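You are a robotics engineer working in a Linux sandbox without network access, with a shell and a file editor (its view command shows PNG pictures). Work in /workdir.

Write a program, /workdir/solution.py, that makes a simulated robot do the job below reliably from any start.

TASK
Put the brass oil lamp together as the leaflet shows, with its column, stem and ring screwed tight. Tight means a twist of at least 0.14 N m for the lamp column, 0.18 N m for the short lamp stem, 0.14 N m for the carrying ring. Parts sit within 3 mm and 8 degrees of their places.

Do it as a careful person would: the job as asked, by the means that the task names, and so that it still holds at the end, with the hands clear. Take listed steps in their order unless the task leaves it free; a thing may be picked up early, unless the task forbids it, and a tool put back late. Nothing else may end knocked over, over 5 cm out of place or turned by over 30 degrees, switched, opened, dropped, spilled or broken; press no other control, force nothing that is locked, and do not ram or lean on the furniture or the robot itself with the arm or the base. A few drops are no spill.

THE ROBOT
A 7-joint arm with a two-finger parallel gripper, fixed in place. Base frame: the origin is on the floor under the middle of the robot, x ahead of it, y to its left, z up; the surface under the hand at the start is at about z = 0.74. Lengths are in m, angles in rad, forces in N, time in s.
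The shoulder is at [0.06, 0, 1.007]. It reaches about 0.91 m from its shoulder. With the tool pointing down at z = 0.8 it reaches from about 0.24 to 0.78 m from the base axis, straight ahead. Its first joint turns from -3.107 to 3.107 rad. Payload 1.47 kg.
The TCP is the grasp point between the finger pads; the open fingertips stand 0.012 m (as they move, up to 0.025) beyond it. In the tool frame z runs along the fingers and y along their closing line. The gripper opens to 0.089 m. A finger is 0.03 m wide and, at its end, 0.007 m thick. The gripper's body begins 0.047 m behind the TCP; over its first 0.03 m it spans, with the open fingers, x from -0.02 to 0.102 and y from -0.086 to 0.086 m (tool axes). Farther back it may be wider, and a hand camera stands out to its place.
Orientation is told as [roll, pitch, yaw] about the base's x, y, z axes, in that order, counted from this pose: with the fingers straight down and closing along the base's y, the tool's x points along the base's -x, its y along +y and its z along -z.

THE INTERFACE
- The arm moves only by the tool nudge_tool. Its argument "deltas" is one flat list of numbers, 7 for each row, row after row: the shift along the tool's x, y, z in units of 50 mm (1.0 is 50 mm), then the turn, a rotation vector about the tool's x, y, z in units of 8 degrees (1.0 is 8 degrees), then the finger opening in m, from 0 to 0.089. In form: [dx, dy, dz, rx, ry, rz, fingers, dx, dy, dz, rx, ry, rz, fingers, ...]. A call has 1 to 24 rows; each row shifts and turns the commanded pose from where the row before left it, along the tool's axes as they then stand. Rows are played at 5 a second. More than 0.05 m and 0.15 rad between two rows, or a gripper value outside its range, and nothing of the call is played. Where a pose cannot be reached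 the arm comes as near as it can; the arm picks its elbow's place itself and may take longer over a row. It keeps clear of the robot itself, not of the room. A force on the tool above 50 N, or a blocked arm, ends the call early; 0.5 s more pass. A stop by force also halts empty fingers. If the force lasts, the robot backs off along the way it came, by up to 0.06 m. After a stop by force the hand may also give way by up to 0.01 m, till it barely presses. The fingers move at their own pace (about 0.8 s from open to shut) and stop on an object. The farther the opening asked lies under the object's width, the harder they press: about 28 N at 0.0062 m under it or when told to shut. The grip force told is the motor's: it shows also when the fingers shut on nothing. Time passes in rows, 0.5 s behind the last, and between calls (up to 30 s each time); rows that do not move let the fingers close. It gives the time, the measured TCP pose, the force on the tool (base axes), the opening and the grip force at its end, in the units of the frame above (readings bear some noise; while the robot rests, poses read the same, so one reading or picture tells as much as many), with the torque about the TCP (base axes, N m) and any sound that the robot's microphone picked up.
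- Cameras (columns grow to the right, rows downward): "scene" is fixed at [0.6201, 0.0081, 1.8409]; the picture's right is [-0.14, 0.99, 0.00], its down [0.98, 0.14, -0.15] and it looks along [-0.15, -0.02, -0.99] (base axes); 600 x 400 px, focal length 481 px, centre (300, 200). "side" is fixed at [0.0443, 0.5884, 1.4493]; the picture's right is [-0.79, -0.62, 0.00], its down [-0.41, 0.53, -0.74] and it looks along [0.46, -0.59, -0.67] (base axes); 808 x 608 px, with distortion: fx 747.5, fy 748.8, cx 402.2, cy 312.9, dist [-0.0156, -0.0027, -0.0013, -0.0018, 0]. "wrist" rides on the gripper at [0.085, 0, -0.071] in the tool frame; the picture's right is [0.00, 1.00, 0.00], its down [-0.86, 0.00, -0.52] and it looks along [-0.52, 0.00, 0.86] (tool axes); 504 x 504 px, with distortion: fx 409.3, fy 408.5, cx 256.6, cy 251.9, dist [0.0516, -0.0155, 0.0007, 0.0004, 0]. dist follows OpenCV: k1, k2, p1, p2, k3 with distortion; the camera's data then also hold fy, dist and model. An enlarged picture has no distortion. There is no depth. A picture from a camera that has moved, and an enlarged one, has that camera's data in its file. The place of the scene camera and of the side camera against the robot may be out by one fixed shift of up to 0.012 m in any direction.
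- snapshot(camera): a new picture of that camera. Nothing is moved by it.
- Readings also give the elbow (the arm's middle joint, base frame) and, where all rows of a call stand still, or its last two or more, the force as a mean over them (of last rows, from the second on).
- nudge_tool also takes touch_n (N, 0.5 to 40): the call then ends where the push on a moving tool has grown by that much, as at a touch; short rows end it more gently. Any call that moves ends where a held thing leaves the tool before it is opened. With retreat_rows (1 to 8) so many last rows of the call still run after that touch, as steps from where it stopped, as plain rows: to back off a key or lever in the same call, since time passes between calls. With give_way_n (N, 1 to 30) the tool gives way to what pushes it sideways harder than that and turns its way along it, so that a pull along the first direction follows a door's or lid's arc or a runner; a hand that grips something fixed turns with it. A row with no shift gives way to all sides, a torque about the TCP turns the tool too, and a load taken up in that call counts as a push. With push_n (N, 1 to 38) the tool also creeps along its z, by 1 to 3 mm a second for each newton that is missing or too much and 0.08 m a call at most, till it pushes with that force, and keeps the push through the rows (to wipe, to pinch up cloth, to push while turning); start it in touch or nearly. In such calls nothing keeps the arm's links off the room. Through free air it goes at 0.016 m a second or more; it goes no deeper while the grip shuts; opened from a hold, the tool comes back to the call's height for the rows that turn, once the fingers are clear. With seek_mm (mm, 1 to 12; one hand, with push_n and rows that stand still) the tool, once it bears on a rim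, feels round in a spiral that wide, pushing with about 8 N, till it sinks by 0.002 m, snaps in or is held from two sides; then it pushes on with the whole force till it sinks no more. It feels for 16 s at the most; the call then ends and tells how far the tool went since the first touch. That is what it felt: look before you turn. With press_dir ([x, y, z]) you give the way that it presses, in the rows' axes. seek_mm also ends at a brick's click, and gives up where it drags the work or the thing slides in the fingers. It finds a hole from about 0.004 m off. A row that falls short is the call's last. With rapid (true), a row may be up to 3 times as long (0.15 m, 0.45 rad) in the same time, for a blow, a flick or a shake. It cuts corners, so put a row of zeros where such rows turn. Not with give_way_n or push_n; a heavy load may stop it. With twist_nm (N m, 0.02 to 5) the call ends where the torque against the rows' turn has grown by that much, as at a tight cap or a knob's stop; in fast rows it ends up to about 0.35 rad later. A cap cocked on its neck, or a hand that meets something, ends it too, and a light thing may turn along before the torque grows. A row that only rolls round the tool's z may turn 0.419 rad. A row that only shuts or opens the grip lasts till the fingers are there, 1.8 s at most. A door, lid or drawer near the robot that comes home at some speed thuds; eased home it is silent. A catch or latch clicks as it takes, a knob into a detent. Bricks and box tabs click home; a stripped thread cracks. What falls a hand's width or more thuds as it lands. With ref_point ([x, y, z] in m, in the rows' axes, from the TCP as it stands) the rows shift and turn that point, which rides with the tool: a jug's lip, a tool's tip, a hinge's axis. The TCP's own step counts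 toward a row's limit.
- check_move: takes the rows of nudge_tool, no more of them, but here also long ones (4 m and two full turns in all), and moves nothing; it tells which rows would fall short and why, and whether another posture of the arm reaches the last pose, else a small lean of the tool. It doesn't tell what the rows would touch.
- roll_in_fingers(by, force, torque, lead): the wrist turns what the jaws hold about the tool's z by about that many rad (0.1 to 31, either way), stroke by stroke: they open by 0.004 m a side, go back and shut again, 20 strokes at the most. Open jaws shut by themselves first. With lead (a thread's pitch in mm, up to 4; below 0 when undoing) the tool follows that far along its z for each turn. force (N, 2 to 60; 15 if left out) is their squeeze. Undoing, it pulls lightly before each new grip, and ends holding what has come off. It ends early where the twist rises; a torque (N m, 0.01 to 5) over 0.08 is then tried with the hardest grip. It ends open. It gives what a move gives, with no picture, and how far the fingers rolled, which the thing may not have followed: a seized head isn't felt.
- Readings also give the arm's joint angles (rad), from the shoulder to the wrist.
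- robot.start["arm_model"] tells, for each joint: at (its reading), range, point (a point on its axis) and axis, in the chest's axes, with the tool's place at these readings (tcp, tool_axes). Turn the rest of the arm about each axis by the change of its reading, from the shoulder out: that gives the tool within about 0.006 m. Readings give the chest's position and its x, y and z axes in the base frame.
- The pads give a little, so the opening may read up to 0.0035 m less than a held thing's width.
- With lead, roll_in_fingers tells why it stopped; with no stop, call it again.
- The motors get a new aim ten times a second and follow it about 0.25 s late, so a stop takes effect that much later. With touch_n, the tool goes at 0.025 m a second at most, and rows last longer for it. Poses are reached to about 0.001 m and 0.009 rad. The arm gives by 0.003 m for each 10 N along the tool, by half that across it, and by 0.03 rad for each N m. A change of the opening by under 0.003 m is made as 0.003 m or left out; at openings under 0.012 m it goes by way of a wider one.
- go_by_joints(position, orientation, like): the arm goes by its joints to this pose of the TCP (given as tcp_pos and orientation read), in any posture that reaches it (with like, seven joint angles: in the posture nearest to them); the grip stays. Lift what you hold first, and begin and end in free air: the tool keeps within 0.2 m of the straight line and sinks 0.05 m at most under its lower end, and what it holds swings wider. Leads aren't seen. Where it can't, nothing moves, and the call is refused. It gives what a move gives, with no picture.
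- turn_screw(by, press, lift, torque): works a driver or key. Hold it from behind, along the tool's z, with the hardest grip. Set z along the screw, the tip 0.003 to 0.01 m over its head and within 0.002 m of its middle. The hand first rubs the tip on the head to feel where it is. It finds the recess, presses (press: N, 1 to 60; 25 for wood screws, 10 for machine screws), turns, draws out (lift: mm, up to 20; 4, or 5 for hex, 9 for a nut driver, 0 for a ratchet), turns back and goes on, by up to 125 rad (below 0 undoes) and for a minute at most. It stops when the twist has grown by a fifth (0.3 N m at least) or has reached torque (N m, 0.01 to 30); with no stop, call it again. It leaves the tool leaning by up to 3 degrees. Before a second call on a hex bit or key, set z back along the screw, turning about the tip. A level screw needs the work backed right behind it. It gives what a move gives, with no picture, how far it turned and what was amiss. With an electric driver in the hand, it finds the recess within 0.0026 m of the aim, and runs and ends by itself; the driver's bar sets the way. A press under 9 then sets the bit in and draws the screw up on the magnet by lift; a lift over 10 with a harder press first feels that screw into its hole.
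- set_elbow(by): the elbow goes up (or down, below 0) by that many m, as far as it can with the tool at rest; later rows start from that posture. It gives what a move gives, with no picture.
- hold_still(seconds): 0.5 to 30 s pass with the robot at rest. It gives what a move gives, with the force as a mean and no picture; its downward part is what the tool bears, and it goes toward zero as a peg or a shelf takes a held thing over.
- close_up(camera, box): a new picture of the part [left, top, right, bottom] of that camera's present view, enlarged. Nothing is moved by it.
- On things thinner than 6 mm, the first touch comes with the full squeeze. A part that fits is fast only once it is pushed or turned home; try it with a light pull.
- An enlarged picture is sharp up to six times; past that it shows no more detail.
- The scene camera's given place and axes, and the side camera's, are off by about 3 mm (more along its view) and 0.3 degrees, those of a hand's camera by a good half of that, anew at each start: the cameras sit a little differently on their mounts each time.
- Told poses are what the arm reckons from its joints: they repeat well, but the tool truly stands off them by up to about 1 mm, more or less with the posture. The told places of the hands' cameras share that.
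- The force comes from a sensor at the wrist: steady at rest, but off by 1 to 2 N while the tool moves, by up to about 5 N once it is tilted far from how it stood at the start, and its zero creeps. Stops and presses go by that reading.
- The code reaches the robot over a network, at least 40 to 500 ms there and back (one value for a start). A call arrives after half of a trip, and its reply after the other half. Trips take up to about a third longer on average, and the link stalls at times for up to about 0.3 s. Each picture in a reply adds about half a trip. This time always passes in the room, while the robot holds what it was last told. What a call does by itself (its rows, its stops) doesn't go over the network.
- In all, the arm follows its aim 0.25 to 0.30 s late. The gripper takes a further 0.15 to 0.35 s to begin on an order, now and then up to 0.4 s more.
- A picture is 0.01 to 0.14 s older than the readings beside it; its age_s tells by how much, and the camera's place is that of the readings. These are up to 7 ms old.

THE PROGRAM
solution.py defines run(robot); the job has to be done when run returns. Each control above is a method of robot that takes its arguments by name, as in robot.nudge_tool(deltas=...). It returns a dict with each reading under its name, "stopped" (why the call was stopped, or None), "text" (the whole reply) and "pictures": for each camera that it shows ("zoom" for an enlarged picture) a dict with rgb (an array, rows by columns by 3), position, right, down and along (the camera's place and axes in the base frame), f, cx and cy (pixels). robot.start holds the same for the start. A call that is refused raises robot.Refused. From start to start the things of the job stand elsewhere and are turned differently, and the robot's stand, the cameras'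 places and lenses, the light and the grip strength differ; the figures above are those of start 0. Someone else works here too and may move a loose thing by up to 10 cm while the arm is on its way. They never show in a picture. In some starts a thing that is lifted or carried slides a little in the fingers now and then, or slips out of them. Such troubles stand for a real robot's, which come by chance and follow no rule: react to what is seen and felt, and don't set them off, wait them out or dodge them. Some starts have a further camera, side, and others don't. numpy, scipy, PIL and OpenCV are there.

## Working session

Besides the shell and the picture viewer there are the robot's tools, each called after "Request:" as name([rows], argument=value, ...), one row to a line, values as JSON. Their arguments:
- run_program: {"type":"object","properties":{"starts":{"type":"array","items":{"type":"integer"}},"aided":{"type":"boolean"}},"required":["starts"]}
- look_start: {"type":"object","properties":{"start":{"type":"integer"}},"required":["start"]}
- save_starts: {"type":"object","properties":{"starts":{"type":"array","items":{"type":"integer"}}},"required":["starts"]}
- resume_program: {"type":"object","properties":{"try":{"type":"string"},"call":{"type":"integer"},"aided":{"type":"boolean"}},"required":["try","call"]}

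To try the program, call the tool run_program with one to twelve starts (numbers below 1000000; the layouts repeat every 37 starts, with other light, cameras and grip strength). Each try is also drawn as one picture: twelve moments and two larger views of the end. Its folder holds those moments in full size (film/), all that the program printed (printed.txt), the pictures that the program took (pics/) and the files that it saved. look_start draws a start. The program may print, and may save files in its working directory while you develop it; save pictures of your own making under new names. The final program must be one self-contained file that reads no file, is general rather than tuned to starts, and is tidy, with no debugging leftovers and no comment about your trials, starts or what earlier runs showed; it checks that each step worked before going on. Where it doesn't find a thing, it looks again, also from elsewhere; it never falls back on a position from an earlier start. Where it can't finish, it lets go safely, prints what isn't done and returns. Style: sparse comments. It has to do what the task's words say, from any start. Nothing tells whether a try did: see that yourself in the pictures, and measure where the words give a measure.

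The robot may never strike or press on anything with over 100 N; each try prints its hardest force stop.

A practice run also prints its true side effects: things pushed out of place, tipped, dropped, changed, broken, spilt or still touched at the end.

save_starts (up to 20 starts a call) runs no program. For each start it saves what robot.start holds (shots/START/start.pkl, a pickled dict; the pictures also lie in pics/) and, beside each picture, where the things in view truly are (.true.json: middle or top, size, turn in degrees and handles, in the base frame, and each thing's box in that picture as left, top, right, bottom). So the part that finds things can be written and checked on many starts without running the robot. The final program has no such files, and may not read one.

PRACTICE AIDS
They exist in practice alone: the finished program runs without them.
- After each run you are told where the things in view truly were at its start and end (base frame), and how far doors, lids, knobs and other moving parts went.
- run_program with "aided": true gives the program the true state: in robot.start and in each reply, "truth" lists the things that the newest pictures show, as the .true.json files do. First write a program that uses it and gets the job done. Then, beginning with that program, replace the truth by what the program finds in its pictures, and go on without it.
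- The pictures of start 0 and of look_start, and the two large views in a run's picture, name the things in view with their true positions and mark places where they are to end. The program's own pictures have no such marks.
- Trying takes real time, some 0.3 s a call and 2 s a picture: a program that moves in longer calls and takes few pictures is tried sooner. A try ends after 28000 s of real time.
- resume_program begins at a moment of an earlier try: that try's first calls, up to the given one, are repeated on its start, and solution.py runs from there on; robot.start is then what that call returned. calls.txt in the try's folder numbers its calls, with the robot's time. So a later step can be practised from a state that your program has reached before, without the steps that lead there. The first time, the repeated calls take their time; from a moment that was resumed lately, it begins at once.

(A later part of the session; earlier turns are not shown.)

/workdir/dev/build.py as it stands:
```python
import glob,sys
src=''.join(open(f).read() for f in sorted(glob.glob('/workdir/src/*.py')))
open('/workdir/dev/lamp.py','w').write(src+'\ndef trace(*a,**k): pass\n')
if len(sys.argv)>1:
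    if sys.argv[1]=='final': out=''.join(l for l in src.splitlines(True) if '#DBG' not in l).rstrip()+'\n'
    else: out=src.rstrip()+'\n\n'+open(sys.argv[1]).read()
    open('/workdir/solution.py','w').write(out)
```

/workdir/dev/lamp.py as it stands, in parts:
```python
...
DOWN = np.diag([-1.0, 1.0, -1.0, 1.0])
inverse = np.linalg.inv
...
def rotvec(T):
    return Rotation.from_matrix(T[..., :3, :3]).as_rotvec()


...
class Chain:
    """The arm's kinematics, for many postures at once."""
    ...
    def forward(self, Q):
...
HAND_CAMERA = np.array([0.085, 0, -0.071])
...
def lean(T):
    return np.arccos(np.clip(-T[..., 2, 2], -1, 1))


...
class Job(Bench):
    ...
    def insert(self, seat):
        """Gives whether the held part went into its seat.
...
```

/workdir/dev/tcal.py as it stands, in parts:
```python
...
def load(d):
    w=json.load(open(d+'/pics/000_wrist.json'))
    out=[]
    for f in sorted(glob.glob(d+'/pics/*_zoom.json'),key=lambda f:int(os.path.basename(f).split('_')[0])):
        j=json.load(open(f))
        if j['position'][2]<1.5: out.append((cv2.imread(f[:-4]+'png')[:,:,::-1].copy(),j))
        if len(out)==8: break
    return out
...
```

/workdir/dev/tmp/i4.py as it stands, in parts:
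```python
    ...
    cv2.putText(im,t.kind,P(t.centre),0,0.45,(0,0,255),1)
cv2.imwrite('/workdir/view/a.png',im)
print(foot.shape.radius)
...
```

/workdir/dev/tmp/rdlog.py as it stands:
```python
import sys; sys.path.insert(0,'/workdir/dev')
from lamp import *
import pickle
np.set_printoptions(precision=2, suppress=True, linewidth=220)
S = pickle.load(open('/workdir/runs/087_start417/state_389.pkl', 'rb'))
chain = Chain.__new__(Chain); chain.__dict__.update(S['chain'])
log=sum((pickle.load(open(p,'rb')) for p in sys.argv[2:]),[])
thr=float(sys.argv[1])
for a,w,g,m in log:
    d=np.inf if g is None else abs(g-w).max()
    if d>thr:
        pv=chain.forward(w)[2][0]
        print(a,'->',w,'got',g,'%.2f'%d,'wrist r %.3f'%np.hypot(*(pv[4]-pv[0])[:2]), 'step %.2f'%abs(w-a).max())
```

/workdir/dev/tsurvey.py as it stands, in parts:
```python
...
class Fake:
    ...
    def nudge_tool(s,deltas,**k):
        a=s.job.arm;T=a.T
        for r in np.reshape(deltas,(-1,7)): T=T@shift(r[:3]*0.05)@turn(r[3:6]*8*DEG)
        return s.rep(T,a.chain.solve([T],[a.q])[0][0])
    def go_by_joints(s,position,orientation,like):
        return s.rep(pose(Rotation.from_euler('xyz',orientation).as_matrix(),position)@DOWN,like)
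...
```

```bash
cd /workdir; python3 dev/tmp/rdlog.py 0.25 runs/090_start417/log.pkl; python3 - <<'E'
import pickle,numpy as np
log=pickle.load(open('/workdir/runs/090_start417/log.pkl','rb'))+pickle.load(open('/workdir/runs/089_start417/log.pkl','rb'))
log=[l for l in log if l[3]!='back']
step=np.array([abs(w-a).max() for a,w,g,m in log]); bad=np.array([g is None or abs(g-w).max()>0.8 for a,w,g,m in log])
for lo,hi in ((0,0.5),(0.5,1),(1,1.5),(1.5,2),(2,2.5),(2.5,3),(3,9)):
    k=(step>=lo)&(step<hi); print(lo,hi,k.sum(),bad[k].sum())
E
```

```text
[-0.71  0.01 -0.05  0.87  0.58  2.29  1.33] -> [ 0.54 -0.13 -0.28  1.6   1.21  1.37 -2.42] got None inf wrist r 0.350 step 3.75
[ 0.54 -0.6  -0.01  1.23 -0.09  1.66 -1.02] -> [ 0.19 -0.69 -0.09  1.8  -0.13  0.91 -0.65] got None inf wrist r 0.131 step 0.75
[-0.47 -0.28  0.18  1.24  0.94  2.02 -2.27] -> [-0.44 -0.54 -0.05  1.71  1.33  2.16  0.72] got None inf wrist r 0.179 step 3.00
[-0.16 -0.18 -0.35  0.87  0.02  1.77  2.7 ] -> [-0.2  -0.36 -0.13  1.53  0.48  0.86 -2.15] got None inf wrist r 0.235 step 4.85
[-0.33 -0.45 -0.17  1.44  0.12  1.49  1.05] -> [ 0.84 -0.58 -0.16  2.03 -0.12  0.55 -1.06] got [-0.8  -0.27  0.87  1.25 -2.36 -1.04  1.52] 2.58 wrist r 0.219 step 2.11
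[ 0.22 -0.52 -0.31  1.36  0.66  1.59  0.31] -> [ 0.38 -0.61  0.03  1.86 -0.12  0.61  0.3 ] got [ 2.05 -0.97 -0.45  1.75 -1.56  1.43  0.96] 1.67 wrist r 0.176 step 0.98
[ 1.13 -0.18 -0.15  1.46 -0.05  1.83  0.02] -> [ 0.09  0.05  0.28  1.46 -0.78  2.15 -1.04] got [ 0.4   0.05 -0.05  1.46 -0.76  2.15 -1.04] 0.33 wrist r 0.405 step 1.06
[-0.09 -0.28  0.15  1.09 -0.17  2.15  1.62] -> [ 0.    0.07  0.15  1.13 -1.29  2.23 -2.4 ] got None inf wrist r 0.365 step 4.02
[ 0.28 -0.63 -0.14  1.36 -0.2   1.71  0.84] -> [ 0.43 -0.34  0.12  1.51  0.11  0.85 -0.84] got None inf wrist r 0.237 step 1.67
[-0.34  0.11  0.24  0.91  1.08  1.84 -1.94] -> [ 1.05  0.01 -0.03  1.61 -0.77  1.55 -0.72] got [ 0.64  0.02  0.38  1.6  -0.77  1.55 -0.73] 0.41 wrist r 0.403 step 1.85
[-0.21 -0.7  -0.35  1.92 -0.1   0.93 -0.33] -> [-0.15 -0.7  -0.31  2.27  0.08  0.27 -0.3 ] got [-0.77 -0.65  0.14  2.2   0.92  0.46 -0.9 ] 0.84 wrist r 0.213 step 0.65
[-0.17 -0.39  0.04  1.38 -0.56  1.52  0.9 ] -> [ 0.91 -0.69 -0.2   2.22 -0.32  0.25 -2.15] got [-0.21 -0.43  0.34  1.64 -2.17 -0.78  0.01] 2.16 wrist r 0.202 step 3.05
[ 0.04 -0.64 -0.11  1.34  0.04  1.62 -0.04] -> [ 0.89 -0.65 -0.22  1.97  1.04  1.07  0.07] got [ 2.72 -0.91 -0.56  1.29  2.33 -1.15 -1.91] 2.22 wrist r 0.189 step 1.00
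[ 0.52 -0.49 -0.09  1.63 -0.54  1.39  1.79] -> [ 0.62 -0.78 -0.13  2.13 -0.34  0.78  1.3 ] got None inf wrist r 0.153 step 0.60
[-0.49 -0.3  -0.18  1.03 -0.09  1.83  1.71] -> [-0.28 -0.21  0.08  1.24  0.75  1.32  1.28] got [-0.65 -0.23  0.34  1.23  0.87  1.38  1.23] 0.37 wrist r 0.244 step 0.84
[-0.19 -0.14  0.22  1.25 -0.37  1.65 -0.83] -> [-0.58 -0.53  0.    1.85 -0.31  1.04 -0.19] got [ 0.75 -0.8  -0.56  1.77 -1.15  1.55  0.3 ] 1.33 wrist r 0.208 step 0.65
[-0.18 -0.45 -0.03  1.33  0.33  1.48 -0.64] -> [-0.1  -0.31  0.25  1.52  1.27  1.47 -2.36] got None inf wrist r 0.262 step 1.72
[-0.58 -0.36  0.18  1.48  0.78  1.62  1.28] -> [-0.11 -0.56 -0.01  1.97  0.83  0.87  1.78] got [ 1.84 -0.69 -0.82  1.24  2.35 -1.14 -0.33] 2.11 wrist r 0.213 step 0.75
[ 0.04 -0.27  0.19  1.3   0.27  1.52  1.27] -> [ 0.83 -0.5  -0.25  1.83  0.87  0.73  0.88] got [ 2.7  -0.76 -0.74  0.99  2.11 -1.17 -1.24] 2.12 wrist r 0.233 step 0.80
[ 0.32  0.15  0.15  1.4  -0.68  1.89 -0.13] -> [-0.23 -0.04  0.23  1.13 -1.12  1.61 -0.49] got [ 0.09 -0.04 -0.06  1.14 -1.14  1.62 -0.48] 0.32 wrist r 0.310 step 0.55
[-0.28 -0.46 -0.04  1.71  0.47  1.04  0.17] -> [ 0.73 -0.79 -0.21  2.17 -0.08  0.56  0.77] got [-0.02 -0.79  0.2   2.12  0.77  0.74  0.18] 0.86 wrist r 0.163 step 1.01
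[ 0.13 -0.28 -0.02  1.48 -0.2   1.27  0.03] -> [ 0.58 -0.7   0.03  2.02 -0.35  0.89 -0.58] got [ 1.4  -0.77 -0.34  1.95 -0.94  1.21 -0.21] 0.82 wrist r 0.166 step 0.61
[ 0.26  0.22 -0.23  1.29 -0.44  1.94  0.04] -> [-1.16 -0.03  0.36  1.14 -0.    2.1   1.04] got [-0.8  -0.03 -0.    1.14 -0.01  2.1   1.05] 0.37 wrist r 0.316 step 1.42
0 0.5 337 0
0.5 1 417 8
1 1.5 226 2
1.5 2 110 2
2 2.5 64 1
2.5 3 45 1
3 9 65 5
```

```bash
cd /workdir; cat > dev/tmp/rd2.py <<'E'
import sys; sys.path.insert(0,'/workdir/dev')
from lamp import *
import pickle
np.set_printoptions(precision=2, suppress=True, linewidth=250)
S = pickle.load(open('/workdir/runs/087_start417/state_389.pkl', 'rb'))
chain = Chain.__new__(Chain); chain.__dict__.update(S['chain'])
log=pickle.load(open('/workdir/runs/090_start417/log.pkl','rb'))+pickle.load(open('/workdir/runs/089_start417/log.pkl','rb'))
log=[l for l in log if l[3]!='back']
A=np.array
log+=[(A([-0.3,-0.611,-0.003,2.641,-0.002,1.117,-1.854]),A([0.202,-1.305,0.044,2.573,-0.835,1.124,-1.655]),None,''),(A([0.202,-1.3,0.045,2.295,-0.834,1.127,-1.653]),A([0.202,-1.305,0.044,2.0,-0.835,1.124,-1.655]),None,''),
(A([-0.237,-0.721,-0.272,2.684,-0.18,1.178,-1.278]),A([-0.019,-1.199,0.041,2.492,-0.786,1.184,-1.372]),None,''),
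(A([0.051,0.419,0.281,2.197,-0.688,0.208,-2.18]),A([0.268,-0.04,0.116,2.279,-0.63,-0.354,-2.505]),None,''),
(A([0.564,-0.305,-0.168,2.478,0.204,-0.318,-0.026]),A([0.367,0.217,-0.065,1.916,0.662,0.861,-1.12]),None,''),
(A([0.374,0.436,-0.087,1.169,0.044,0.244,-2.232]),A([0.192,0.452,-0.034,1.507,0.75,0.979,-0.75]),None,''),
(A([-0.874,1.19,-0.01,0.429,-0.012,1.382,0.4]),A([-0.889,0.822,0.028,1.082,0.369,1.905,-1.085]),None,''),
(A([0.288,1.115,0.051,0.761,0.295,0.63,2.503]),A([0.615,0.734,0.08,1.35,-0.244,0.809,0.903]),None,''),
(A([1.243,0.623,-0.728,1.14,0.564,0.836,-2.808]),A([0.857,0.489,-0.343,1.019,0.375,1.276,-1.075]),None,''),
(A([0.613,0.728,0.052,1.073,-0.005,1.117,-0.314]),A([0.453,0.555,0.034,1.176,0.154,1.23,1.888]),None,'')]
rows=[]
for a,w,g,m in log:
    T,ax,pv=chain.forward(np.linspace(a,w,15))
    p=T[:,:3,3]
    J=np.concatenate([np.cross(ax[-1],p[-1]-pv[-1]),0.3*ax[-1]],1)
    sv=np.linalg.svd(J)[1]
    rows.append([g is None or abs(g-w).max()>0.8, abs(w-a).max(), np.linalg.norm(p[-1]-p[0]), np.linalg.norm(rotvec(inverse(T[0])@T[-1])), np.linalg.norm(p-np.linspace(p[0],p[-1],15),axis=1).max(), min(p[0,2],p[-1,2])-p[:,2].min(), p[-1,2]-p[0,2],*p[-1], lean(T[-1]), np.hypot(*(pv[-1,4]-pv[-1,0])[:2]), pv[-1,4,2], sv[-1]*10,*w])
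R=np.array(rows,float); names='bad step dist rot bow sink dz x y z lean wr wz sv q1 q2 q3 q4 q5 q6 q7'.split()
print(names)
print(R[R[:,0]>0])
print('percentiles of good'); print(np.percentile(R[R[:,0]==0],[2,10,50,90,98],axis=0))
pickle.dump((R,log),open('/workdir/dev/tmp/gbj.pkl','wb'))
E
python3 dev/tmp/rd2.py
```

```text
['bad', 'step', 'dist', 'rot', 'bow', 'sink', 'dz', 'x', 'y', 'z', 'lean', 'wr', 'wz', 'sv', 'q1', 'q2', 'q3', 'q4', 'q5', 'q6', 'q7']
[[ 1.    3.75  0.45  2.23  0.07  0.   -0.01  0.47  0.32  1.35  1.27  0.35  1.41  1.05  0.54 -0.13 -0.28  1.6   1.21  1.37 -2.42]
 [ 1.    0.75  0.19  0.71  0.02  0.   -0.05  0.44  0.    1.45  1.12  0.13  1.49  1.12  0.19 -0.69 -0.09  1.8  -0.13  0.91 -0.65]
 [ 1.    3.    0.09  3.06  0.01  0.    0.01  0.28  0.14  1.41  1.18  0.18  1.49  1.31 -0.44 -0.54 -0.05  1.71  1.33  2.16  0.72]
 [ 1.    4.85  0.18  1.65  0.02  0.    0.    0.53 -0.11  1.48  1.21  0.24  1.5   0.97 -0.2  -0.36 -0.13  1.53  0.48  0.86 -2.15]
 [ 1.    2.11  0.45  3.    0.09  0.   -0.04  0.45  0.27  1.36  1.14  0.22  1.4   1.16  0.84 -0.58 -0.16  2.03 -0.12  0.55 -1.06]
 [ 1.    0.98  0.15  0.86  0.05  0.   -0.03  0.46  0.17  1.46  1.29  0.18  1.46  1.16  0.38 -0.61  0.03  1.86 -0.12  0.61  0.3 ]
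 [ 1.    4.02  0.19  2.71  0.04  0.01  0.03  0.4  -0.19  1.39  1.12  0.36  1.49  0.78  0.    0.07  0.15  1.13 -1.29  2.23 -2.4 ]
 [ 1.    1.67  0.35  2.02  0.03  0.    0.03  0.46  0.28  1.47  1.13  0.24  1.51  0.94  0.43 -0.34  0.12  1.51  0.11  0.85 -0.84]
 [ 1.    0.65  0.1   0.35  0.01  0.   -0.03  0.46 -0.24  1.33  1.28  0.21  1.33  1.07 -0.15 -0.7  -0.31  2.27  0.08  0.27 -0.3 ]
 [ 1.    3.05  0.45  2.86  0.09  0.   -0.06  0.42  0.28  1.37  1.36  0.2   1.35  0.99  0.91 -0.69 -0.2   2.22 -0.32  0.25 -2.15]
 [ 1.    1.    0.36  1.46  0.05  0.   -0.06  0.28  0.33  1.41  1.36  0.19  1.43  1.23  0.89 -0.65 -0.22  1.97  1.04  1.07  0.07]
 [ 1.    0.6   0.1   0.72  0.01  0.   -0.03  0.44  0.13  1.34  1.03  0.15  1.4   1.26  0.62 -0.78 -0.13  2.13 -0.34  0.78  1.3 ]
 [ 1.    0.65  0.24  1.13  0.02  0.   -0.01  0.4  -0.28  1.34  0.84  0.21  1.45  1.15 -0.58 -0.53  0.    1.85 -0.31  1.04 -0.19]
 [ 1.    1.72  0.31  1.89  0.04  0.01 -0.02  0.4   0.31  1.44  1.25  0.26  1.49  1.08 -0.1  -0.31  0.25  1.52  1.27  1.47 -2.36]
 [ 1.    0.75  0.05  0.72  0.01  0.   -0.01  0.51  0.05  1.36  1.16  0.21  1.42  1.19 -0.11 -0.56 -0.01  1.97  0.83  0.87  1.78]
 [ 1.    0.8   0.13  0.88  0.03  0.    0.05  0.43  0.3   1.43  1.38  0.23  1.44  1.11  0.83 -0.5  -0.25  1.83  0.87  0.73  0.88]
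 [ 1.    1.01  0.26  0.43  0.02  0.   -0.02  0.43  0.18  1.37  1.19  0.16  1.39  1.27  0.73 -0.79 -0.21  2.17 -0.08  0.56  0.77]
 [ 1.    0.61  0.22  1.14  0.02  0.   -0.01  0.42  0.2   1.35  0.99  0.17  1.42  1.23  0.58 -0.7   0.03  2.02 -0.35  0.89 -0.58]
 [ 1.    3.52  0.21  1.62  0.1   0.03 -0.06  0.48  0.24  1.33  1.38  0.26  1.37  1.23  0.61 -0.46  0.18  2.03 -1.25  0.94 -2.63]
 [ 1.    0.83  0.3   1.2   0.03  0.    0.3   0.32 -0.08  1.25  1.14  0.04  1.31  1.44  0.2  -1.3   0.04  2.57 -0.83  1.12 -1.66]
 [ 1.    0.29  0.16  0.3   0.01  0.    0.12  0.18 -0.1   1.51  1.54  0.11  1.45  1.26  0.2  -1.3   0.04  2.   -0.83  1.12 -1.66]
 [ 1.    0.61  0.3   1.17  0.04  0.    0.3   0.31 -0.13  1.25  1.05  0.06  1.33  1.45 -0.02 -1.2   0.04  2.49 -0.79  1.18 -1.37]
 [ 1.    0.56  0.34  0.95  0.03  0.    0.33  0.58  0.31  1.12  1.2   0.36  1.15  0.21  0.27 -0.04  0.12  2.28 -0.63 -0.35 -2.5 ]
 [ 1.    1.18  0.23  1.18  0.04  0.   -0.21  0.58  0.25  0.96  0.54  0.45  1.17  1.16  0.37  0.22 -0.07  1.92  0.66  0.86 -1.12]
 [ 1.    1.48  0.34  2.44  0.05  0.   -0.32  0.7   0.22  1.    0.67  0.52  1.19  0.98  0.19  0.45 -0.03  1.51  0.75  0.98 -0.75]
 [ 1.    1.48  0.26  1.68  0.02  0.02  0.01  0.46 -0.33  0.91  0.77  0.6   1.13  0.68 -0.89  0.82  0.03  1.08  0.37  1.91 -1.08]
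 [ 1.    1.6   0.27  2.36  0.02  0.   -0.04  0.63  0.42  0.87  0.29  0.57  1.09  0.86  0.61  0.73  0.08  1.35 -0.24  0.81  0.9 ]
 [ 1.    1.73  0.1   1.78  0.01  0.    0.02  0.58  0.44  1.15  0.44  0.52  1.35  0.57  0.86  0.49 -0.34  1.02  0.38  1.28 -1.07]
 [ 1.    2.2   0.11  2.42  0.    0.    0.06  0.64  0.34  1.02  0.25  0.55  1.25  0.7   0.45  0.56  0.03  1.18  0.15  1.23  1.89]]
percentiles of good
[[ 0.    0.23  0.04  0.22  0.    0.   -0.27  0.29 -0.29  1.15  0.16  0.11  1.27  0.47 -0.92 -0.79 -0.34  0.88 -1.17  0.41 -2.55]
 [ 0.    0.34  0.08  0.41  0.    0.   -0.17  0.33 -0.21  1.18  0.33  0.15  1.35  0.72 -0.54 -0.65 -0.23  1.14 -0.77  0.77 -1.69]
 [ 0.    0.82  0.19  0.96  0.02  0.    0.    0.44  0.01  1.31  0.77  0.25  1.46  1.06  0.04 -0.39 -0.02  1.64 -0.01  1.47  0.06]
 [ 0.    2.26  0.38  2.3   0.06  0.    0.17  0.54  0.22  1.45  1.19  0.35  1.56  1.3   0.57 -0.03  0.2   2.12  0.78  1.99  1.64]
 [ 0.    3.81  0.48  2.98  0.11  0.02  0.26  0.56  0.29  1.49  1.34  0.41  1.59  1.43  0.97  0.18  0.34  2.36  1.14  2.26  2.51]]
```

```bash
cd /workdir; cat > dev/tmp/exp3.py <<'E'
np.set_printoptions(precision=2, suppress=True, linewidth=200)
def trace(*a, **k): pass
def run(robot):
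    import pickle
    S = pickle.load(open('/workdir/runs/087_start417/state_389.pkl', 'rb'))
    chain = Chain.__new__(Chain); chain.__dict__.update(S['chain'])
    R, log = pickle.load(open('/workdir/dev/tmp/gbj.pkl', 'rb'))
    now = [np.array(robot.start['joint angles']), robot.start['time_s']]
    rng = np.random.default_rng(0)
    def go(q, tag=None, like=None):
        q = np.array(q, float)
        goal = chain.forward(q)[0][0]
        ang = Rotation.from_matrix((goal @ DOWN)[:3, :3]).as_euler('xyz')
        try:
            r = robot.go_by_joints(position=goal[:3, 3].tolist(), orientation=ang.tolist(), **({} if like is False else dict(like=q.tolist())))
            dt = r['time_s'] - now[1]
            now[:] = np.array(r['joint angles']), r['time_s']
            if tag: print('  ', tag, 'diff %.2f' % abs(now[0] - q).max(), now[0], '%.1f s' % dt)
        except robot.Refused as e:
            if tag: print('  ', tag, 'REFUSED', e)
    def settle(a):
        for k in range(25):
            if abs(now[0] - a).max() < 0.08: return True
            if abs(now[0][4]) > 1.5 or abs(now[0][2]) > 0.7 or now[0][5] < -0.3 or k % 5 == 4:
                go([rng.uniform(-0.4, 0.4), rng.uniform(-0.7, -0.3), 0, rng.uniform(1.5, 1.8), 0, rng.uniform(0.8, 1.4), rng.uniform(-1.5, 1.5)])
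            else:
                go(a)
    for _ in range(3): robot.nudge_tool(deltas=[0, 0, -1, 0, 0, 0, 0.03] * 2)
    go([0.0, -0.6, 0, 1.6, 0, 1.0, -1.7])
    for row, (a, w, g, m) in list(zip(R, log))[:-10]:
        if row[0] and row[1] < 0.8:
            print(a, '->', w)
            if settle(a): go(w, 'whole')
            if settle(a): go(w, 'no like', False)
            if settle(a):
                for s in (0.5, 1): go(a + s * (w - a), 'half')
            if settle(a):
                for s in (0.25, 0.5, 0.75, 1): go(a + s * (w - a), 'quarter')
                go(w, 'again')
                go(a, 'reverse')
E
python3 dev/build.py dev/tmp/exp3.py
```

```text
(no output)
```

Request:
resume_program(try="087_start417", call=1)

```text
start 417: the program ran to its end; ended at 208 s after 115 calls; force stops 0; side effects: none; picture: runs/091_start417/film.png
truly, at the start (base frame, m): lamp foot middle [0.397, -0.039, 0.762], turned 4.0 degrees; four-beaked oil font middle [0.393, 0.146, 0.758], turned 96.0 degrees; wick holder middle [0.649, -0.05, 0.758], turned -141.0 degrees; wick holder middle [0.454, 0.275, 0.758], turned -91.0 degrees; wick holder middle [0.646, -0.147, 0.758], turned -62.0 degrees; wick holder middle [0.588, -0.095, 0.758], turned 69.0 degrees; font lid middle [0.366, 0.326, 0.75], turned 171.0 degrees; lamp shade middle [0.451, -0.227, 0.793], turned -112.0 degrees; lamp shade middle [0.418, -0.311, 0.793], turned -111.0 degrees; lamp column middle [0.531, -0.204, 0.755], turned 123.0 degrees; short lamp stem middle [0.478, -0.385, 0.754], turned 93.0 degrees; carrying ring middle [0.559, -0.265, 0.755], turned -78.0 degrees; shade block middle [0.435, -0.269, 0.751], turned -111.0 degrees; peg board middle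 [0.564, -0.353, 0.751], turned -111.0 degrees; leaflet middle [0.796, -0.081, 0.873], turned -88.0 degrees
truly, at the end (base frame, m): lamp foot middle [0.397, -0.039, 0.762], turned 4.0 degrees; four-beaked oil font middle [0.393, 0.146, 0.758], turned 96.0 degrees; wick holder middle [0.649, -0.05, 0.758], turned -141.0 degrees; wick holder middle [0.454, 0.275, 0.758], turned -91.0 degrees; wick holder middle [0.646, -0.147, 0.758], turned -62.0 degrees; wick holder middle [0.588, -0.095, 0.758], turned 69.0 degrees; font lid middle [0.366, 0.326, 0.75], turned 171.0 degrees; lamp shade middle [0.451, -0.227, 0.793], turned -112.0 degrees; lamp shade middle [0.418, -0.311, 0.793], turned -111.0 degrees; lamp column middle [0.531, -0.204, 0.755], turned 123.0 degrees; short lamp stem middle [0.478, -0.385, 0.754], turned 93.0 degrees; carrying ring middle [0.559, -0.265, 0.755], turned -78.0 degrees
 0.02 [-0.56 -0.53 -0.01  1.84 -0.32  1.05 -0.18] 0.9 s
   reverse diff 0.07 [-0.26 -0.14  0.28  1.25 -0.35  1.65 -0.84] 2.3 s
[-0.58 -0.36  0.18  1.48  0.78  1.62  1.28] -> [-0.11 -0.56 -0.01  1.97  0.83  0.87  1.78]
   whole diff 2.10 [ 1.87 -0.71 -0.81  1.25  2.31 -1.15 -0.31] 4.1 s
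   no like diff 3.12 [-0.18 -0.06 -0.15  1.26 -2.27 -1.17 -1.33] 5.1 s
   half diff 0.02 [-0.33 -0.46  0.08  1.72  0.8   1.24  1.54] 1.2 s
   half diff 0.01 [-0.11 -0.56 -0.01  1.97  0.84  0.87  1.78] 1.3 s
   quarter diff 0.02 [-0.44 -0.41  0.12  1.61  0.78  1.43  1.41] 1.1 s
   quarter diff 0.02 [-0.33 -0.46  0.07  1.73  0.8   1.24  1.54] 1.1 s
   quarter diff 0.01 [-0.22 -0.51  0.04  1.85  0.82  1.06  1.66] 1.0 s
   quarter diff 0.00 [-0.11 -0.56 -0.01  1.97  0.84  0.87  1.78] 1.2 s
   again diff 0.00 [-0.11 -0.56 -0.01  1.97  0.83  0.87  1.78] 0.9 s
   reverse diff 0.03 [-0.54 -0.36  0.16  1.48  0.76  1.61  1.29] 1.6 s
[ 0.04 -0.27  0.19  1.3   0.27  1.52  1.27] -> [ 0.83 -0.5  -0.25  1.83  0.87  0.73  0.88]
   whole diff 2.12 [ 2.69 -0.76 -0.73  1.    2.12 -1.16 -1.24] 4.7 s
   no like diff 3.11 [ 0.34  0.08 -0.2   1.01 -2.   -1.21 -2.23] 5.0 s
   half diff 0.01 [ 0.45 -0.38 -0.04  1.57  0.56  1.12  1.09] 1.3 s
   half diff 0.03 [ 0.8  -0.49 -0.23  1.83  0.88  0.74  0.87] 1.3 s
   quarter diff 0.01 [ 0.23 -0.32  0.08  1.43  0.42  1.33  1.18] 1.1 s
   quarter diff 0.01 [ 0.45 -0.38 -0.04  1.56  0.56  1.13  1.08] 1.0 s
   quarter diff 0.02 [ 0.62 -0.44 -0.13  1.7   0.73  0.93  0.97] 1.1 s
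   quarter diff 0.03 [ 0.81 -0.49 -0.24  1.83  0.88  0.74  0.87] 1.1 s
   again diff 0.03 [ 0.8  -0.49 -0.23  1.83  0.88  0.74  0.87] 0.8 s
   reverse diff 0.01 [ 0.04 -0.27  0.18  1.3   0.27  1.52  1.27] 1.9 s
[ 0.13 -0.28 -0.02  1.48 -0.2   1.27  0.03] -> [ 0.58 -0.7   0.03  2.02 -0.35  0.89 -0.58]
   whole diff 0.82 [ 1.4  -0.77 -0.33  1.96 -0.95  1.2  -0.2 ] 2.3 s
   no like diff 0.82 [ 1.4  -0.78 -0.33  1.96 -0.95  1.2  -0.2 ] 2.2 s
   half diff 0.02 [ 0.34 -0.49  0.02  1.75 -0.27  1.08 -0.28] 1.3 s
   half diff 0.02 [ 0.56 -0.7   0.04  2.02 -0.33  0.88 -0.59] 1.2 s
   quarter diff 0.05 [ 0.2  -0.39  0.02  1.62 -0.22  1.17 -0.14] 1.8 s
   quarter diff 0.01 [ 0.35 -0.49  0.01  1.76 -0.27  1.07 -0.28] 1.0 s
   quarter diff 0.03 [ 0.44 -0.59  0.04  1.89 -0.29  0.98 -0.45] 1.0 s
   quarter diff 0.01 [ 0.56 -0.7   0.04  2.02 -0.34  0.89 -0.59] 1.1 s
   again diff 0.01 [ 0.56 -0.69  0.04  2.02 -0.34  0.89 -0.59] 0.8 s
   reverse diff 0.01 [ 0.13 -0.28 -0.02  1.48 -0.2   1.27  0.03] 1.5 s
```

```bash
cd /workdir; grep -v "quarter\|again" runs/091_start417/printed.txt | head -50
```

```text
[ 0.54 -0.6  -0.01  1.23 -0.09  1.66 -1.02] -> [ 0.19 -0.69 -0.09  1.8  -0.13  0.91 -0.65]
   whole REFUSED it found no way there; nothing moved
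   no like diff 0.69 [ 0.88 -0.78 -0.33  1.76 -0.73  1.1  -0.28] 1.8 s
   half diff 0.00 [ 0.36 -0.64 -0.05  1.52 -0.11  1.28 -0.84] 1.3 s
   half diff 0.01 [ 0.2  -0.69 -0.1   1.81 -0.13  0.91 -0.65] 1.2 s
   reverse diff 0.01 [ 0.53 -0.6  -0.01  1.24 -0.08  1.65 -1.03] 1.7 s
[-0.21 -0.7  -0.35  1.92 -0.1   0.93 -0.33] -> [-0.15 -0.7  -0.31  2.27  0.08  0.27 -0.3 ]
   whole diff 0.84 [-0.77 -0.65  0.13  2.2   0.92  0.46 -0.9 ] 2.0 s
   no like diff 0.84 [-0.77 -0.65  0.13  2.2   0.92  0.47 -0.9 ] 2.0 s
   half diff 0.01 [-0.18 -0.7  -0.33  2.1  -0.01  0.6  -0.32] 1.2 s
   half diff 0.03 [-0.13 -0.7  -0.33  2.27  0.05  0.28 -0.28] 1.2 s
   reverse diff 0.00 [-0.21 -0.7  -0.35  1.93 -0.1   0.92 -0.33] 1.5 s
[ 0.52 -0.49 -0.09  1.63 -0.54  1.39  1.79] -> [ 0.62 -0.78 -0.13  2.13 -0.34  0.78  1.3 ]
   whole REFUSED it found no way there; nothing moved
   no like diff 2.92 [ 1.26 -0.38 -0.41  1.44  2.5  -1.12 -1.62] 4.8 s
   half diff 0.03 [ 0.59 -0.64 -0.12  1.87 -0.46  1.1   1.55] 1.2 s
   half diff 0.00 [ 0.61 -0.78 -0.13  2.13 -0.35  0.79  1.31] 1.1 s
   reverse diff 0.01 [ 0.51 -0.49 -0.09  1.62 -0.53  1.39  1.78] 1.5 s
[-0.19 -0.14  0.22  1.25 -0.37  1.65 -0.83] -> [-0.58 -0.53  0.    1.85 -0.31  1.04 -0.19]
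   whole diff 1.33 [ 0.75 -0.8  -0.56  1.76 -1.15  1.55  0.29] 2.3 s
   no like diff 1.33 [ 0.76 -0.79 -0.56  1.76 -1.15  1.56  0.29] 2.3 s
   half diff 0.02 [-0.36 -0.34  0.1   1.55 -0.34  1.34 -0.51] 1.2 s
   half diff 0.02 [-0.56 -0.53 -0.01  1.85 -0.32  1.04 -0.18] 1.2 s
   reverse diff 0.07 [-0.26 -0.14  0.28  1.25 -0.35  1.65 -0.84] 2.3 s
[-0.58 -0.36  0.18  1.48  0.78  1.62  1.28] -> [-0.11 -0.56 -0.01  1.97  0.83  0.87  1.78]
   whole diff 2.10 [ 1.87 -0.71 -0.81  1.25  2.31 -1.15 -0.31] 4.1 s
   no like diff 3.12 [-0.18 -0.06 -0.15  1.26 -2.27 -1.17 -1.33] 5.1 s
   half diff 0.02 [-0.33 -0.46  0.08  1.72  0.8   1.24  1.54] 1.2 s
   half diff 0.01 [-0.11 -0.56 -0.01  1.97  0.84  0.87  1.78] 1.3 s
   reverse diff 0.03 [-0.54 -0.36  0.16  1.48  0.76  1.61  1.29] 1.6 s
[ 0.04 -0.27  0.19  1.3   0.27  1.52  1.27] -> [ 0.83 -0.5  -0.25  1.83  0.87  0.73  0.88]
   whole diff 2.12 [ 2.69 -0.76 -0.73  1.    2.12 -1.16 -1.24] 4.7 s
   no like diff 3.11 [ 0.34  0.08 -0.2   1.01 -2.   -1.21 -2.23] 5.0 s
   half diff 0.01 [ 0.45 -0.38 -0.04  1.57  0.56  1.12  1.09] 1.3 s
   half diff 0.03 [ 0.8  -0.49 -0.23  1.83  0.88  0.74  0.87] 1.3 s
   reverse diff 0.01 [ 0.04 -0.27  0.18  1.3   0.27  1.52  1.27] 1.9 s
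[ 0.13 -0.28 -0.02  1.48 -0.2   1.27  0.03] -> [ 0.58 -0.7   0.03  2.02 -0.35  0.89 -0.58]
   whole diff 0.82 [ 1.4  -0.77 -0.33  1.96 -0.95  1.2  -0.2 ] 2.3 s
   no like diff 0.82 [ 1.4  -0.78 -0.33  1.96 -0.95  1.2  -0.2 ] 2.2 s
   half diff 0.02 [ 0.34 -0.49  0.02  1.75 -0.27  1.08 -0.28] 1.3 s
   half diff 0.02 [ 0.56 -0.7   0.04  2.02 -0.33  0.88 -0.59] 1.2 s
   reverse diff 0.01 [ 0.13 -0.28 -0.02  1.48 -0.2   1.27  0.03] 1.5 s
```

```bash
cd /workdir; cat > dev/tmp/rd3.py <<'E'
import sys; sys.path.insert(0,'/workdir/dev')
from lamp import *
import pickle
np.set_printoptions(precision=2, suppress=True, linewidth=250)
S = pickle.load(open('/workdir/runs/087_start417/state_389.pkl', 'rb'))
chain = Chain.__new__(Chain); chain.__dict__.update(S['chain'])
R,log=pickle.load(open('/workdir/dev/tmp/gbj.pkl','rb'))
bad=R[:,0]>0
F=[]
for a,w,g,m in log:
    T,ax,pv=chain.forward(np.linspace(a,w,21))
    f={}
    def add(n,v):
        f[n+'0']=v[0]; f[n+'1']=v[-1]; f['d'+n]=v[-1]-v[0]; f['dip'+n]=min(v[0],v[-1])-v.min(); f['top'+n]=v.max()-max(v[0],v[-1]); f['|d|'+n]=abs(v[-1]-v[0])
    add('z',T[:,2,3]); add('r',np.linalg.norm((T[:,:3,3]-pv[:,0])[:,:2],axis=1)); add('lean',lean(T)); add('wz',pv[:,4,2]); add('ez',pv[:,3,2]); add('wr',np.linalg.norm((pv[:,4]-pv[:,0])[:,:2],axis=1))
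    add('fz',T[:,2,3]-0.2*T[:,2,2]); add('wz-z',pv[:,4,2]-T[:,2,3]); add('cz',(T@np.r_[HAND_CAMERA,1])[:,2])
    for i in range(7): add('q%d_'%(i+1),np.linspace(a[i],w[i],3))
    f['step']=abs(w-a).max(); f['norm']=np.linalg.norm(w-a)
    f['rot']=np.linalg.norm(rotvec(inverse(T[0])@T[-1])); f['dist']=np.linalg.norm((T[0]-T[-1])[:3,3])
    f['wdist']=np.linalg.norm(pv[0,4]-pv[-1,4])
    f['wz1-z0']=pv[-1,4,2]-T[0,2,3]
    f['wz1-zmin']=pv[-1,4,2]-min(T[0,2,3],T[-1,2,3])
    F.append(f)
names=list(F[0]); Xf=np.array([[f[n] for n in names] for f in F])
k=np.arange(len(bad))<len(bad)-10
from scipy.stats import rankdata
res=[]
for j,n in enumerate(names):
    r=rankdata(Xf[k,j])/k.sum(); res.append((abs(r[bad[k]].mean()-0.5),n,r[bad[k]].mean(),Xf[k&bad,j].min(),Xf[k&bad,j].max()))
for x in sorted(res,reverse=True)[:12]: print(x)
# boxes
best=[]
for i,j in itertools.combinations(range(len(names)),2):
    m=k.copy()
    for c in (i,j): m&=(Xf[:,c]>=Xf[k&bad,c].min())&(Xf[:,c]<=Xf[k&bad,c].max())
    best.append((m.sum(),names[i],names[j]))
print(sorted(best)[:10])
pickle.dump((names,Xf,bad),open('/workdir/dev/tmp/gbjF.pkl','wb'))
cols=[names.index(n) for n in ('lean0','lean1','dz','dwz','dfz','dez','dwr','wz-z0','wz-z1','wz1-zmin','dcz')]
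print(Xf[bad][:,cols])
E
python3 dev/tmp/rd3.py
```

```text
(np.float64(0.4505329780146569), 'wz1-zmin', np.float64(0.0494670219853431), np.float64(-0.020441153266606227), np.float64(0.12378783041922392))
(np.float64(0.39115589606928713), 'wz-z1', np.float64(0.10884410393071287), np.float64(-0.020441153266606227), np.float64(0.11196901534785852))
(np.float64(0.38399400399733497), 'lean1', np.float64(0.883994003997335), np.float64(0.8432437138666544), np.float64(1.3757255612242243))
(np.float64(0.37241838774150565), 'dwz-z', np.float64(0.12758161225849435), np.float64(-0.15808374748402265), np.float64(-0.06263784312507004))
(np.float64(0.3715856095936043), 'dq4_', np.float64(0.8715856095936043), np.float64(0.03526323324904146), np.float64(0.8396893681331024))
(np.float64(0.36254996668887407), 'dwz', np.float64(0.13745003331112593), np.float64(-0.19714598001476724), np.float64(-0.07105684285601455))
(np.float64(0.3521402398401067), 'dlean', np.float64(0.8521402398401067), np.float64(0.22337965667856607), np.float64(0.874576084565538))
(np.float64(0.348809127248501), 'dq6_', np.float64(0.15119087275149898), np.float64(-1.2708945444301025), np.float64(0.13662276370321225))
(np.float64(0.33215356429047305), 'wz0', np.float64(0.832153564290473), np.float64(1.4392565268585487), np.float64(1.6165125247768162))
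(np.float64(0.32936375749500324), 'fz0', np.float64(0.8293637574950032), np.float64(1.474461715681399), np.float64(1.6275840347634198))
(np.float64(0.32174383744170554), '|d|z', np.float64(0.1782561625582945), np.float64(0.003047368485919355), np.float64(0.06307581670821372))
(np.float64(0.30496335776149236), 'wz1-z0', np.float64(0.19503664223850764), np.float64(-0.07595303747178672), np.float64(0.12378783041922392))
[(np.int64(35), 'z1', 'dwz'), (np.int64(36), 'dwz', 'dwz-z'), (np.int64(37), 'dfz', 'dwz-z'), (np.int64(45), '|d|z', 'dwz'), (np.int64(47), 'dz', 'dwz'), (np.int64(49), 'dz', 'dwz-z'), (np.int64(52), 'dwz', 'wz-z1'), (np.int64(55), '|d|z', 'dwz-z'), (np.int64(57), 'z0', 'dwz-z'), (np.int64(59), 'dwz-z', 'dcz')]
[[ 0.44  1.27 -0.01 -0.16 -0.13  0.    0.08  0.22  0.06  0.06  0.03]
 [ 0.85  1.12 -0.05 -0.11 -0.09 -0.01  0.11  0.1   0.04  0.04 -0.04]
 [ 0.77  1.18  0.01 -0.07 -0.06 -0.02 -0.03  0.16  0.08  0.09 -0.08]
 [ 0.68  1.21  0.   -0.11 -0.08 -0.    0.07  0.14  0.03  0.03  0.02]
 [ 0.68  1.14 -0.04 -0.15 -0.11 -0.01  0.05  0.15  0.03  0.03 -0.04]
 [ 1.04  1.29 -0.03 -0.11 -0.07 -0.01  0.03  0.08 -0.   -0.    0.  ]
 [ 0.25  1.12  0.03 -0.1  -0.08 -0.01  0.19  0.23  0.1   0.12 -0.08]
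 [ 0.7   1.13  0.03 -0.07 -0.04  0.03  0.17  0.14  0.04  0.07  0.02]
 [ 0.97  1.28 -0.03 -0.11 -0.09  0.    0.03  0.08  0.    0.   -0.04]
 [ 0.84  1.36 -0.06 -0.2  -0.15 -0.03  0.02  0.12 -0.02 -0.02 -0.21]
 [ 0.82  1.36 -0.06 -0.16 -0.16 -0.    0.14  0.11  0.02  0.02 -0.13]
 [ 0.78  1.03 -0.03 -0.1  -0.07 -0.04 -0.04  0.13  0.06  0.06 -0.03]
 [ 0.54  0.84 -0.01 -0.08 -0.04 -0.02 -0.08  0.18  0.11  0.11  0.03]
 [ 0.84  1.25 -0.02 -0.08 -0.09  0.01  0.13  0.11  0.05  0.05 -0.08]
 [ 0.78  1.16 -0.01 -0.1  -0.07 -0.02 -0.01  0.14  0.06  0.06 -0.07]
 [ 0.62  1.38  0.05 -0.11 -0.08 -0.01  0.    0.16  0.01  0.05 -0.02]
 [ 0.97  1.19 -0.02 -0.09 -0.06 -0.04 -0.05  0.09  0.02  0.02 -0.03]
 [ 0.7   0.99 -0.01 -0.07 -0.05 -0.04 -0.09  0.14  0.08  0.08 -0.04]
 [ 0.86  1.38 -0.06 -0.15 -0.15  0.02  0.11  0.12  0.04  0.04 -0.13]
 [ 0.01  1.14  0.3   0.12  0.18 -0.14 -0.18  0.25  0.06  0.36  0.19]
 [ 1.32  1.54  0.12  0.06  0.08 -0.    0.08  0.01 -0.06  0.07  0.12]
 [ 0.02  1.05  0.3   0.13  0.2  -0.1  -0.14  0.25  0.09  0.38  0.21]
 [ 0.38  1.2   0.33  0.15  0.22  0.05 -0.05  0.21  0.03  0.36  0.24]
 [ 1.27  0.54 -0.21 -0.01 -0.1  -0.02  0.16  0.    0.21  0.21 -0.21]
 [ 1.29  0.67 -0.32 -0.13 -0.22 -0.    0.01 -0.01  0.19  0.19 -0.19]
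 [ 0.14  0.77  0.01  0.   -0.04  0.1  -0.04  0.23  0.22  0.23 -0.02]
 [ 0.69  0.29 -0.04  0.03 -0.    0.1  -0.06  0.15  0.22  0.22  0.05]
 [ 0.69  0.44  0.02  0.07  0.05  0.02 -0.03  0.14  0.2   0.22  0.11]
 [ 0.23  0.25  0.06  0.06  0.06  0.04 -0.04  0.22  0.23  0.29  0.02]]
```

```bash
cd /workdir; cat > dev/tmp/rd4.py <<'E'
import sys; sys.path.insert(0,'/workdir/dev')
from lamp import *
import pickle
np.set_printoptions(precision=3, suppress=True, linewidth=250)
S = pickle.load(open('/workdir/runs/087_start417/state_389.pkl', 'rb'))
chain = Chain.__new__(Chain); chain.__dict__.update(S['chain'])
R,log=pickle.load(open('/workdir/dev/tmp/gbj.pkl','rb'))
log[-10]=(log[-10][0],log[-10][1],np.array([0.258,-0.764,0.185,2.19,2.246,-1.173,1.745]),'')
def feat(a,b):
    T,ax,pv=chain.forward(np.linspace(a,b,41))
    z=np.c_[pv[:,2,2],pv[:,3,2],pv[:,4,2],pv[:,6,2],T[:,2,3]]
    return z[0],z[-1],z.min(0)
for r,(a,w,g,m) in zip(R,log):
    if r[0] and g is not None:
        print('want',*feat(a,w)); print(' got',*feat(a,g))
names,Xf,bad=pickle.load(open('/workdir/dev/tmp/gbjF.pkl','rb'))
import matplotlib; matplotlib.use('Agg'); import matplotlib.pyplot as plt
fig,ax=plt.subplots(1,3,figsize=(18,6))
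for x,(n1,n2) in zip(ax,(('dz','dwz'),('dz','dez'),('dwz-z','wz1-zmin'))):
    i,j=names.index(n1),names.index(n2); x.scatter(Xf[~bad,i],Xf[~bad,j],s=6); x.scatter(Xf[bad,i],Xf[bad,j],c='r',s=20); x.set_xlabel(n1); x.set_ylabel(n2); x.grid()
plt.tight_layout(); plt.savefig('/workdir/view/a.png')
E
python3 dev/tmp/rd4.py
```

```text
want [1.272 1.294 1.544 1.515 1.398] [1.252 1.281 1.398 1.426 1.363] [1.252 1.281 1.398 1.426 1.363]
 got [1.272 1.294 1.544 1.515 1.398] [1.289 1.298 1.526 1.426 1.363] [1.272 1.294 1.526 1.426 1.363]
want [1.261 1.286 1.565 1.565 1.489] [1.247 1.277 1.459 1.504 1.463] [1.247 1.277 1.459 1.504 1.458]
 got [1.261 1.286 1.565 1.565 1.489] [1.172 1.211 1.48  1.504 1.463] [1.172 1.211 1.48  1.504 1.405]
want [1.231 1.262 1.439 1.446 1.361] [1.232 1.264 1.331 1.373 1.33 ] [1.231 1.262 1.331 1.373 1.33 ]
 got [1.231 1.262 1.439 1.446 1.361] [1.24  1.272 1.353 1.372 1.329] [1.231 1.262 1.353 1.372 1.329]
want [1.278 1.298 1.551 1.53  1.43 ] [1.233 1.266 1.354 1.406 1.374] [1.233 1.266 1.354 1.406 1.374]
 got [1.278 1.298 1.551 1.53  1.43 ] [1.273 1.294 1.48  1.407 1.375] [1.273 1.294 1.48  1.407 1.375]
want [1.242 1.273 1.584 1.573 1.47 ] [1.24  1.271 1.428 1.438 1.407] [1.24  1.271 1.428 1.438 1.407]
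 got [1.242 1.273 1.584 1.573 1.47 ] [1.187 1.222 1.532 1.438 1.408] [1.187 1.222 1.532 1.438 1.408]
want [1.297 1.304 1.525 1.47  1.342] [1.26  1.286 1.448 1.436 1.336] [1.26  1.286 1.448 1.436 1.336]
 got [1.297 1.304 1.525 1.47  1.342] [1.211 1.243 1.464 1.436 1.336] [1.211 1.243 1.464 1.436 1.336]
want [1.281 1.299 1.517 1.478 1.372] [1.255 1.283 1.416 1.419 1.359] [1.255 1.283 1.416 1.419 1.359]
 got [1.281 1.299 1.517 1.478 1.372] [1.233 1.256 1.527 1.419 1.359] [1.233 1.256 1.517 1.419 1.359]
want [1.29  1.303 1.544 1.507 1.385] [1.265 1.289 1.438 1.461 1.432] [1.265 1.289 1.438 1.461 1.385]
 got [1.29  1.303 1.544 1.507 1.385] [1.22  1.247 1.555 1.461 1.432] [1.22  1.247 1.544 1.461 1.385]
want [1.269 1.293 1.474 1.472 1.387] [1.213 1.249 1.387 1.421 1.366] [1.213 1.249 1.387 1.421 1.366]
 got [1.269 1.293 1.474 1.472 1.387] [1.214 1.25  1.401 1.422 1.367] [1.214 1.25  1.401 1.422 1.367]
want [1.288 1.303 1.5   1.473 1.358] [1.232 1.266 1.425 1.429 1.347] [1.232 1.266 1.425 1.429 1.347]
 got [1.288 1.303 1.5   1.473 1.358] [1.217 1.252 1.44  1.431 1.348] [1.217 1.252 1.44  1.431 1.348]
want [1.241 1.271 1.516 1.489 1.391] [1.269 1.292 1.369 1.361 1.332] [1.241 1.271 1.369 1.361 1.306]
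 got [1.241 1.271 1.516 1.489 1.391] [1.219 1.236 1.442 1.361 1.332] [1.219 1.236 1.442 1.361 1.332]
want [1.247 1.277 1.195 1.097 0.948] [1.084 1.135 1.311 1.31  1.247] [1.084 1.135 1.195 1.097 0.948]
 got [1.247 1.277 1.195 1.097 0.948] [1.219 1.254 1.377 1.311 1.248] [1.219 1.254 1.195 1.097 0.948]Traceback (most recent call last):
  File "/workdir/dev/tmp/rd4.py", line 17, in <module>
    import matplotlib; matplotlib.use('Agg'); import matplotlib.pyplot as plt
    ^^^^^^^^^^^^^^^^^
ModuleNotFoundError: No module named 'matplotlib'
```

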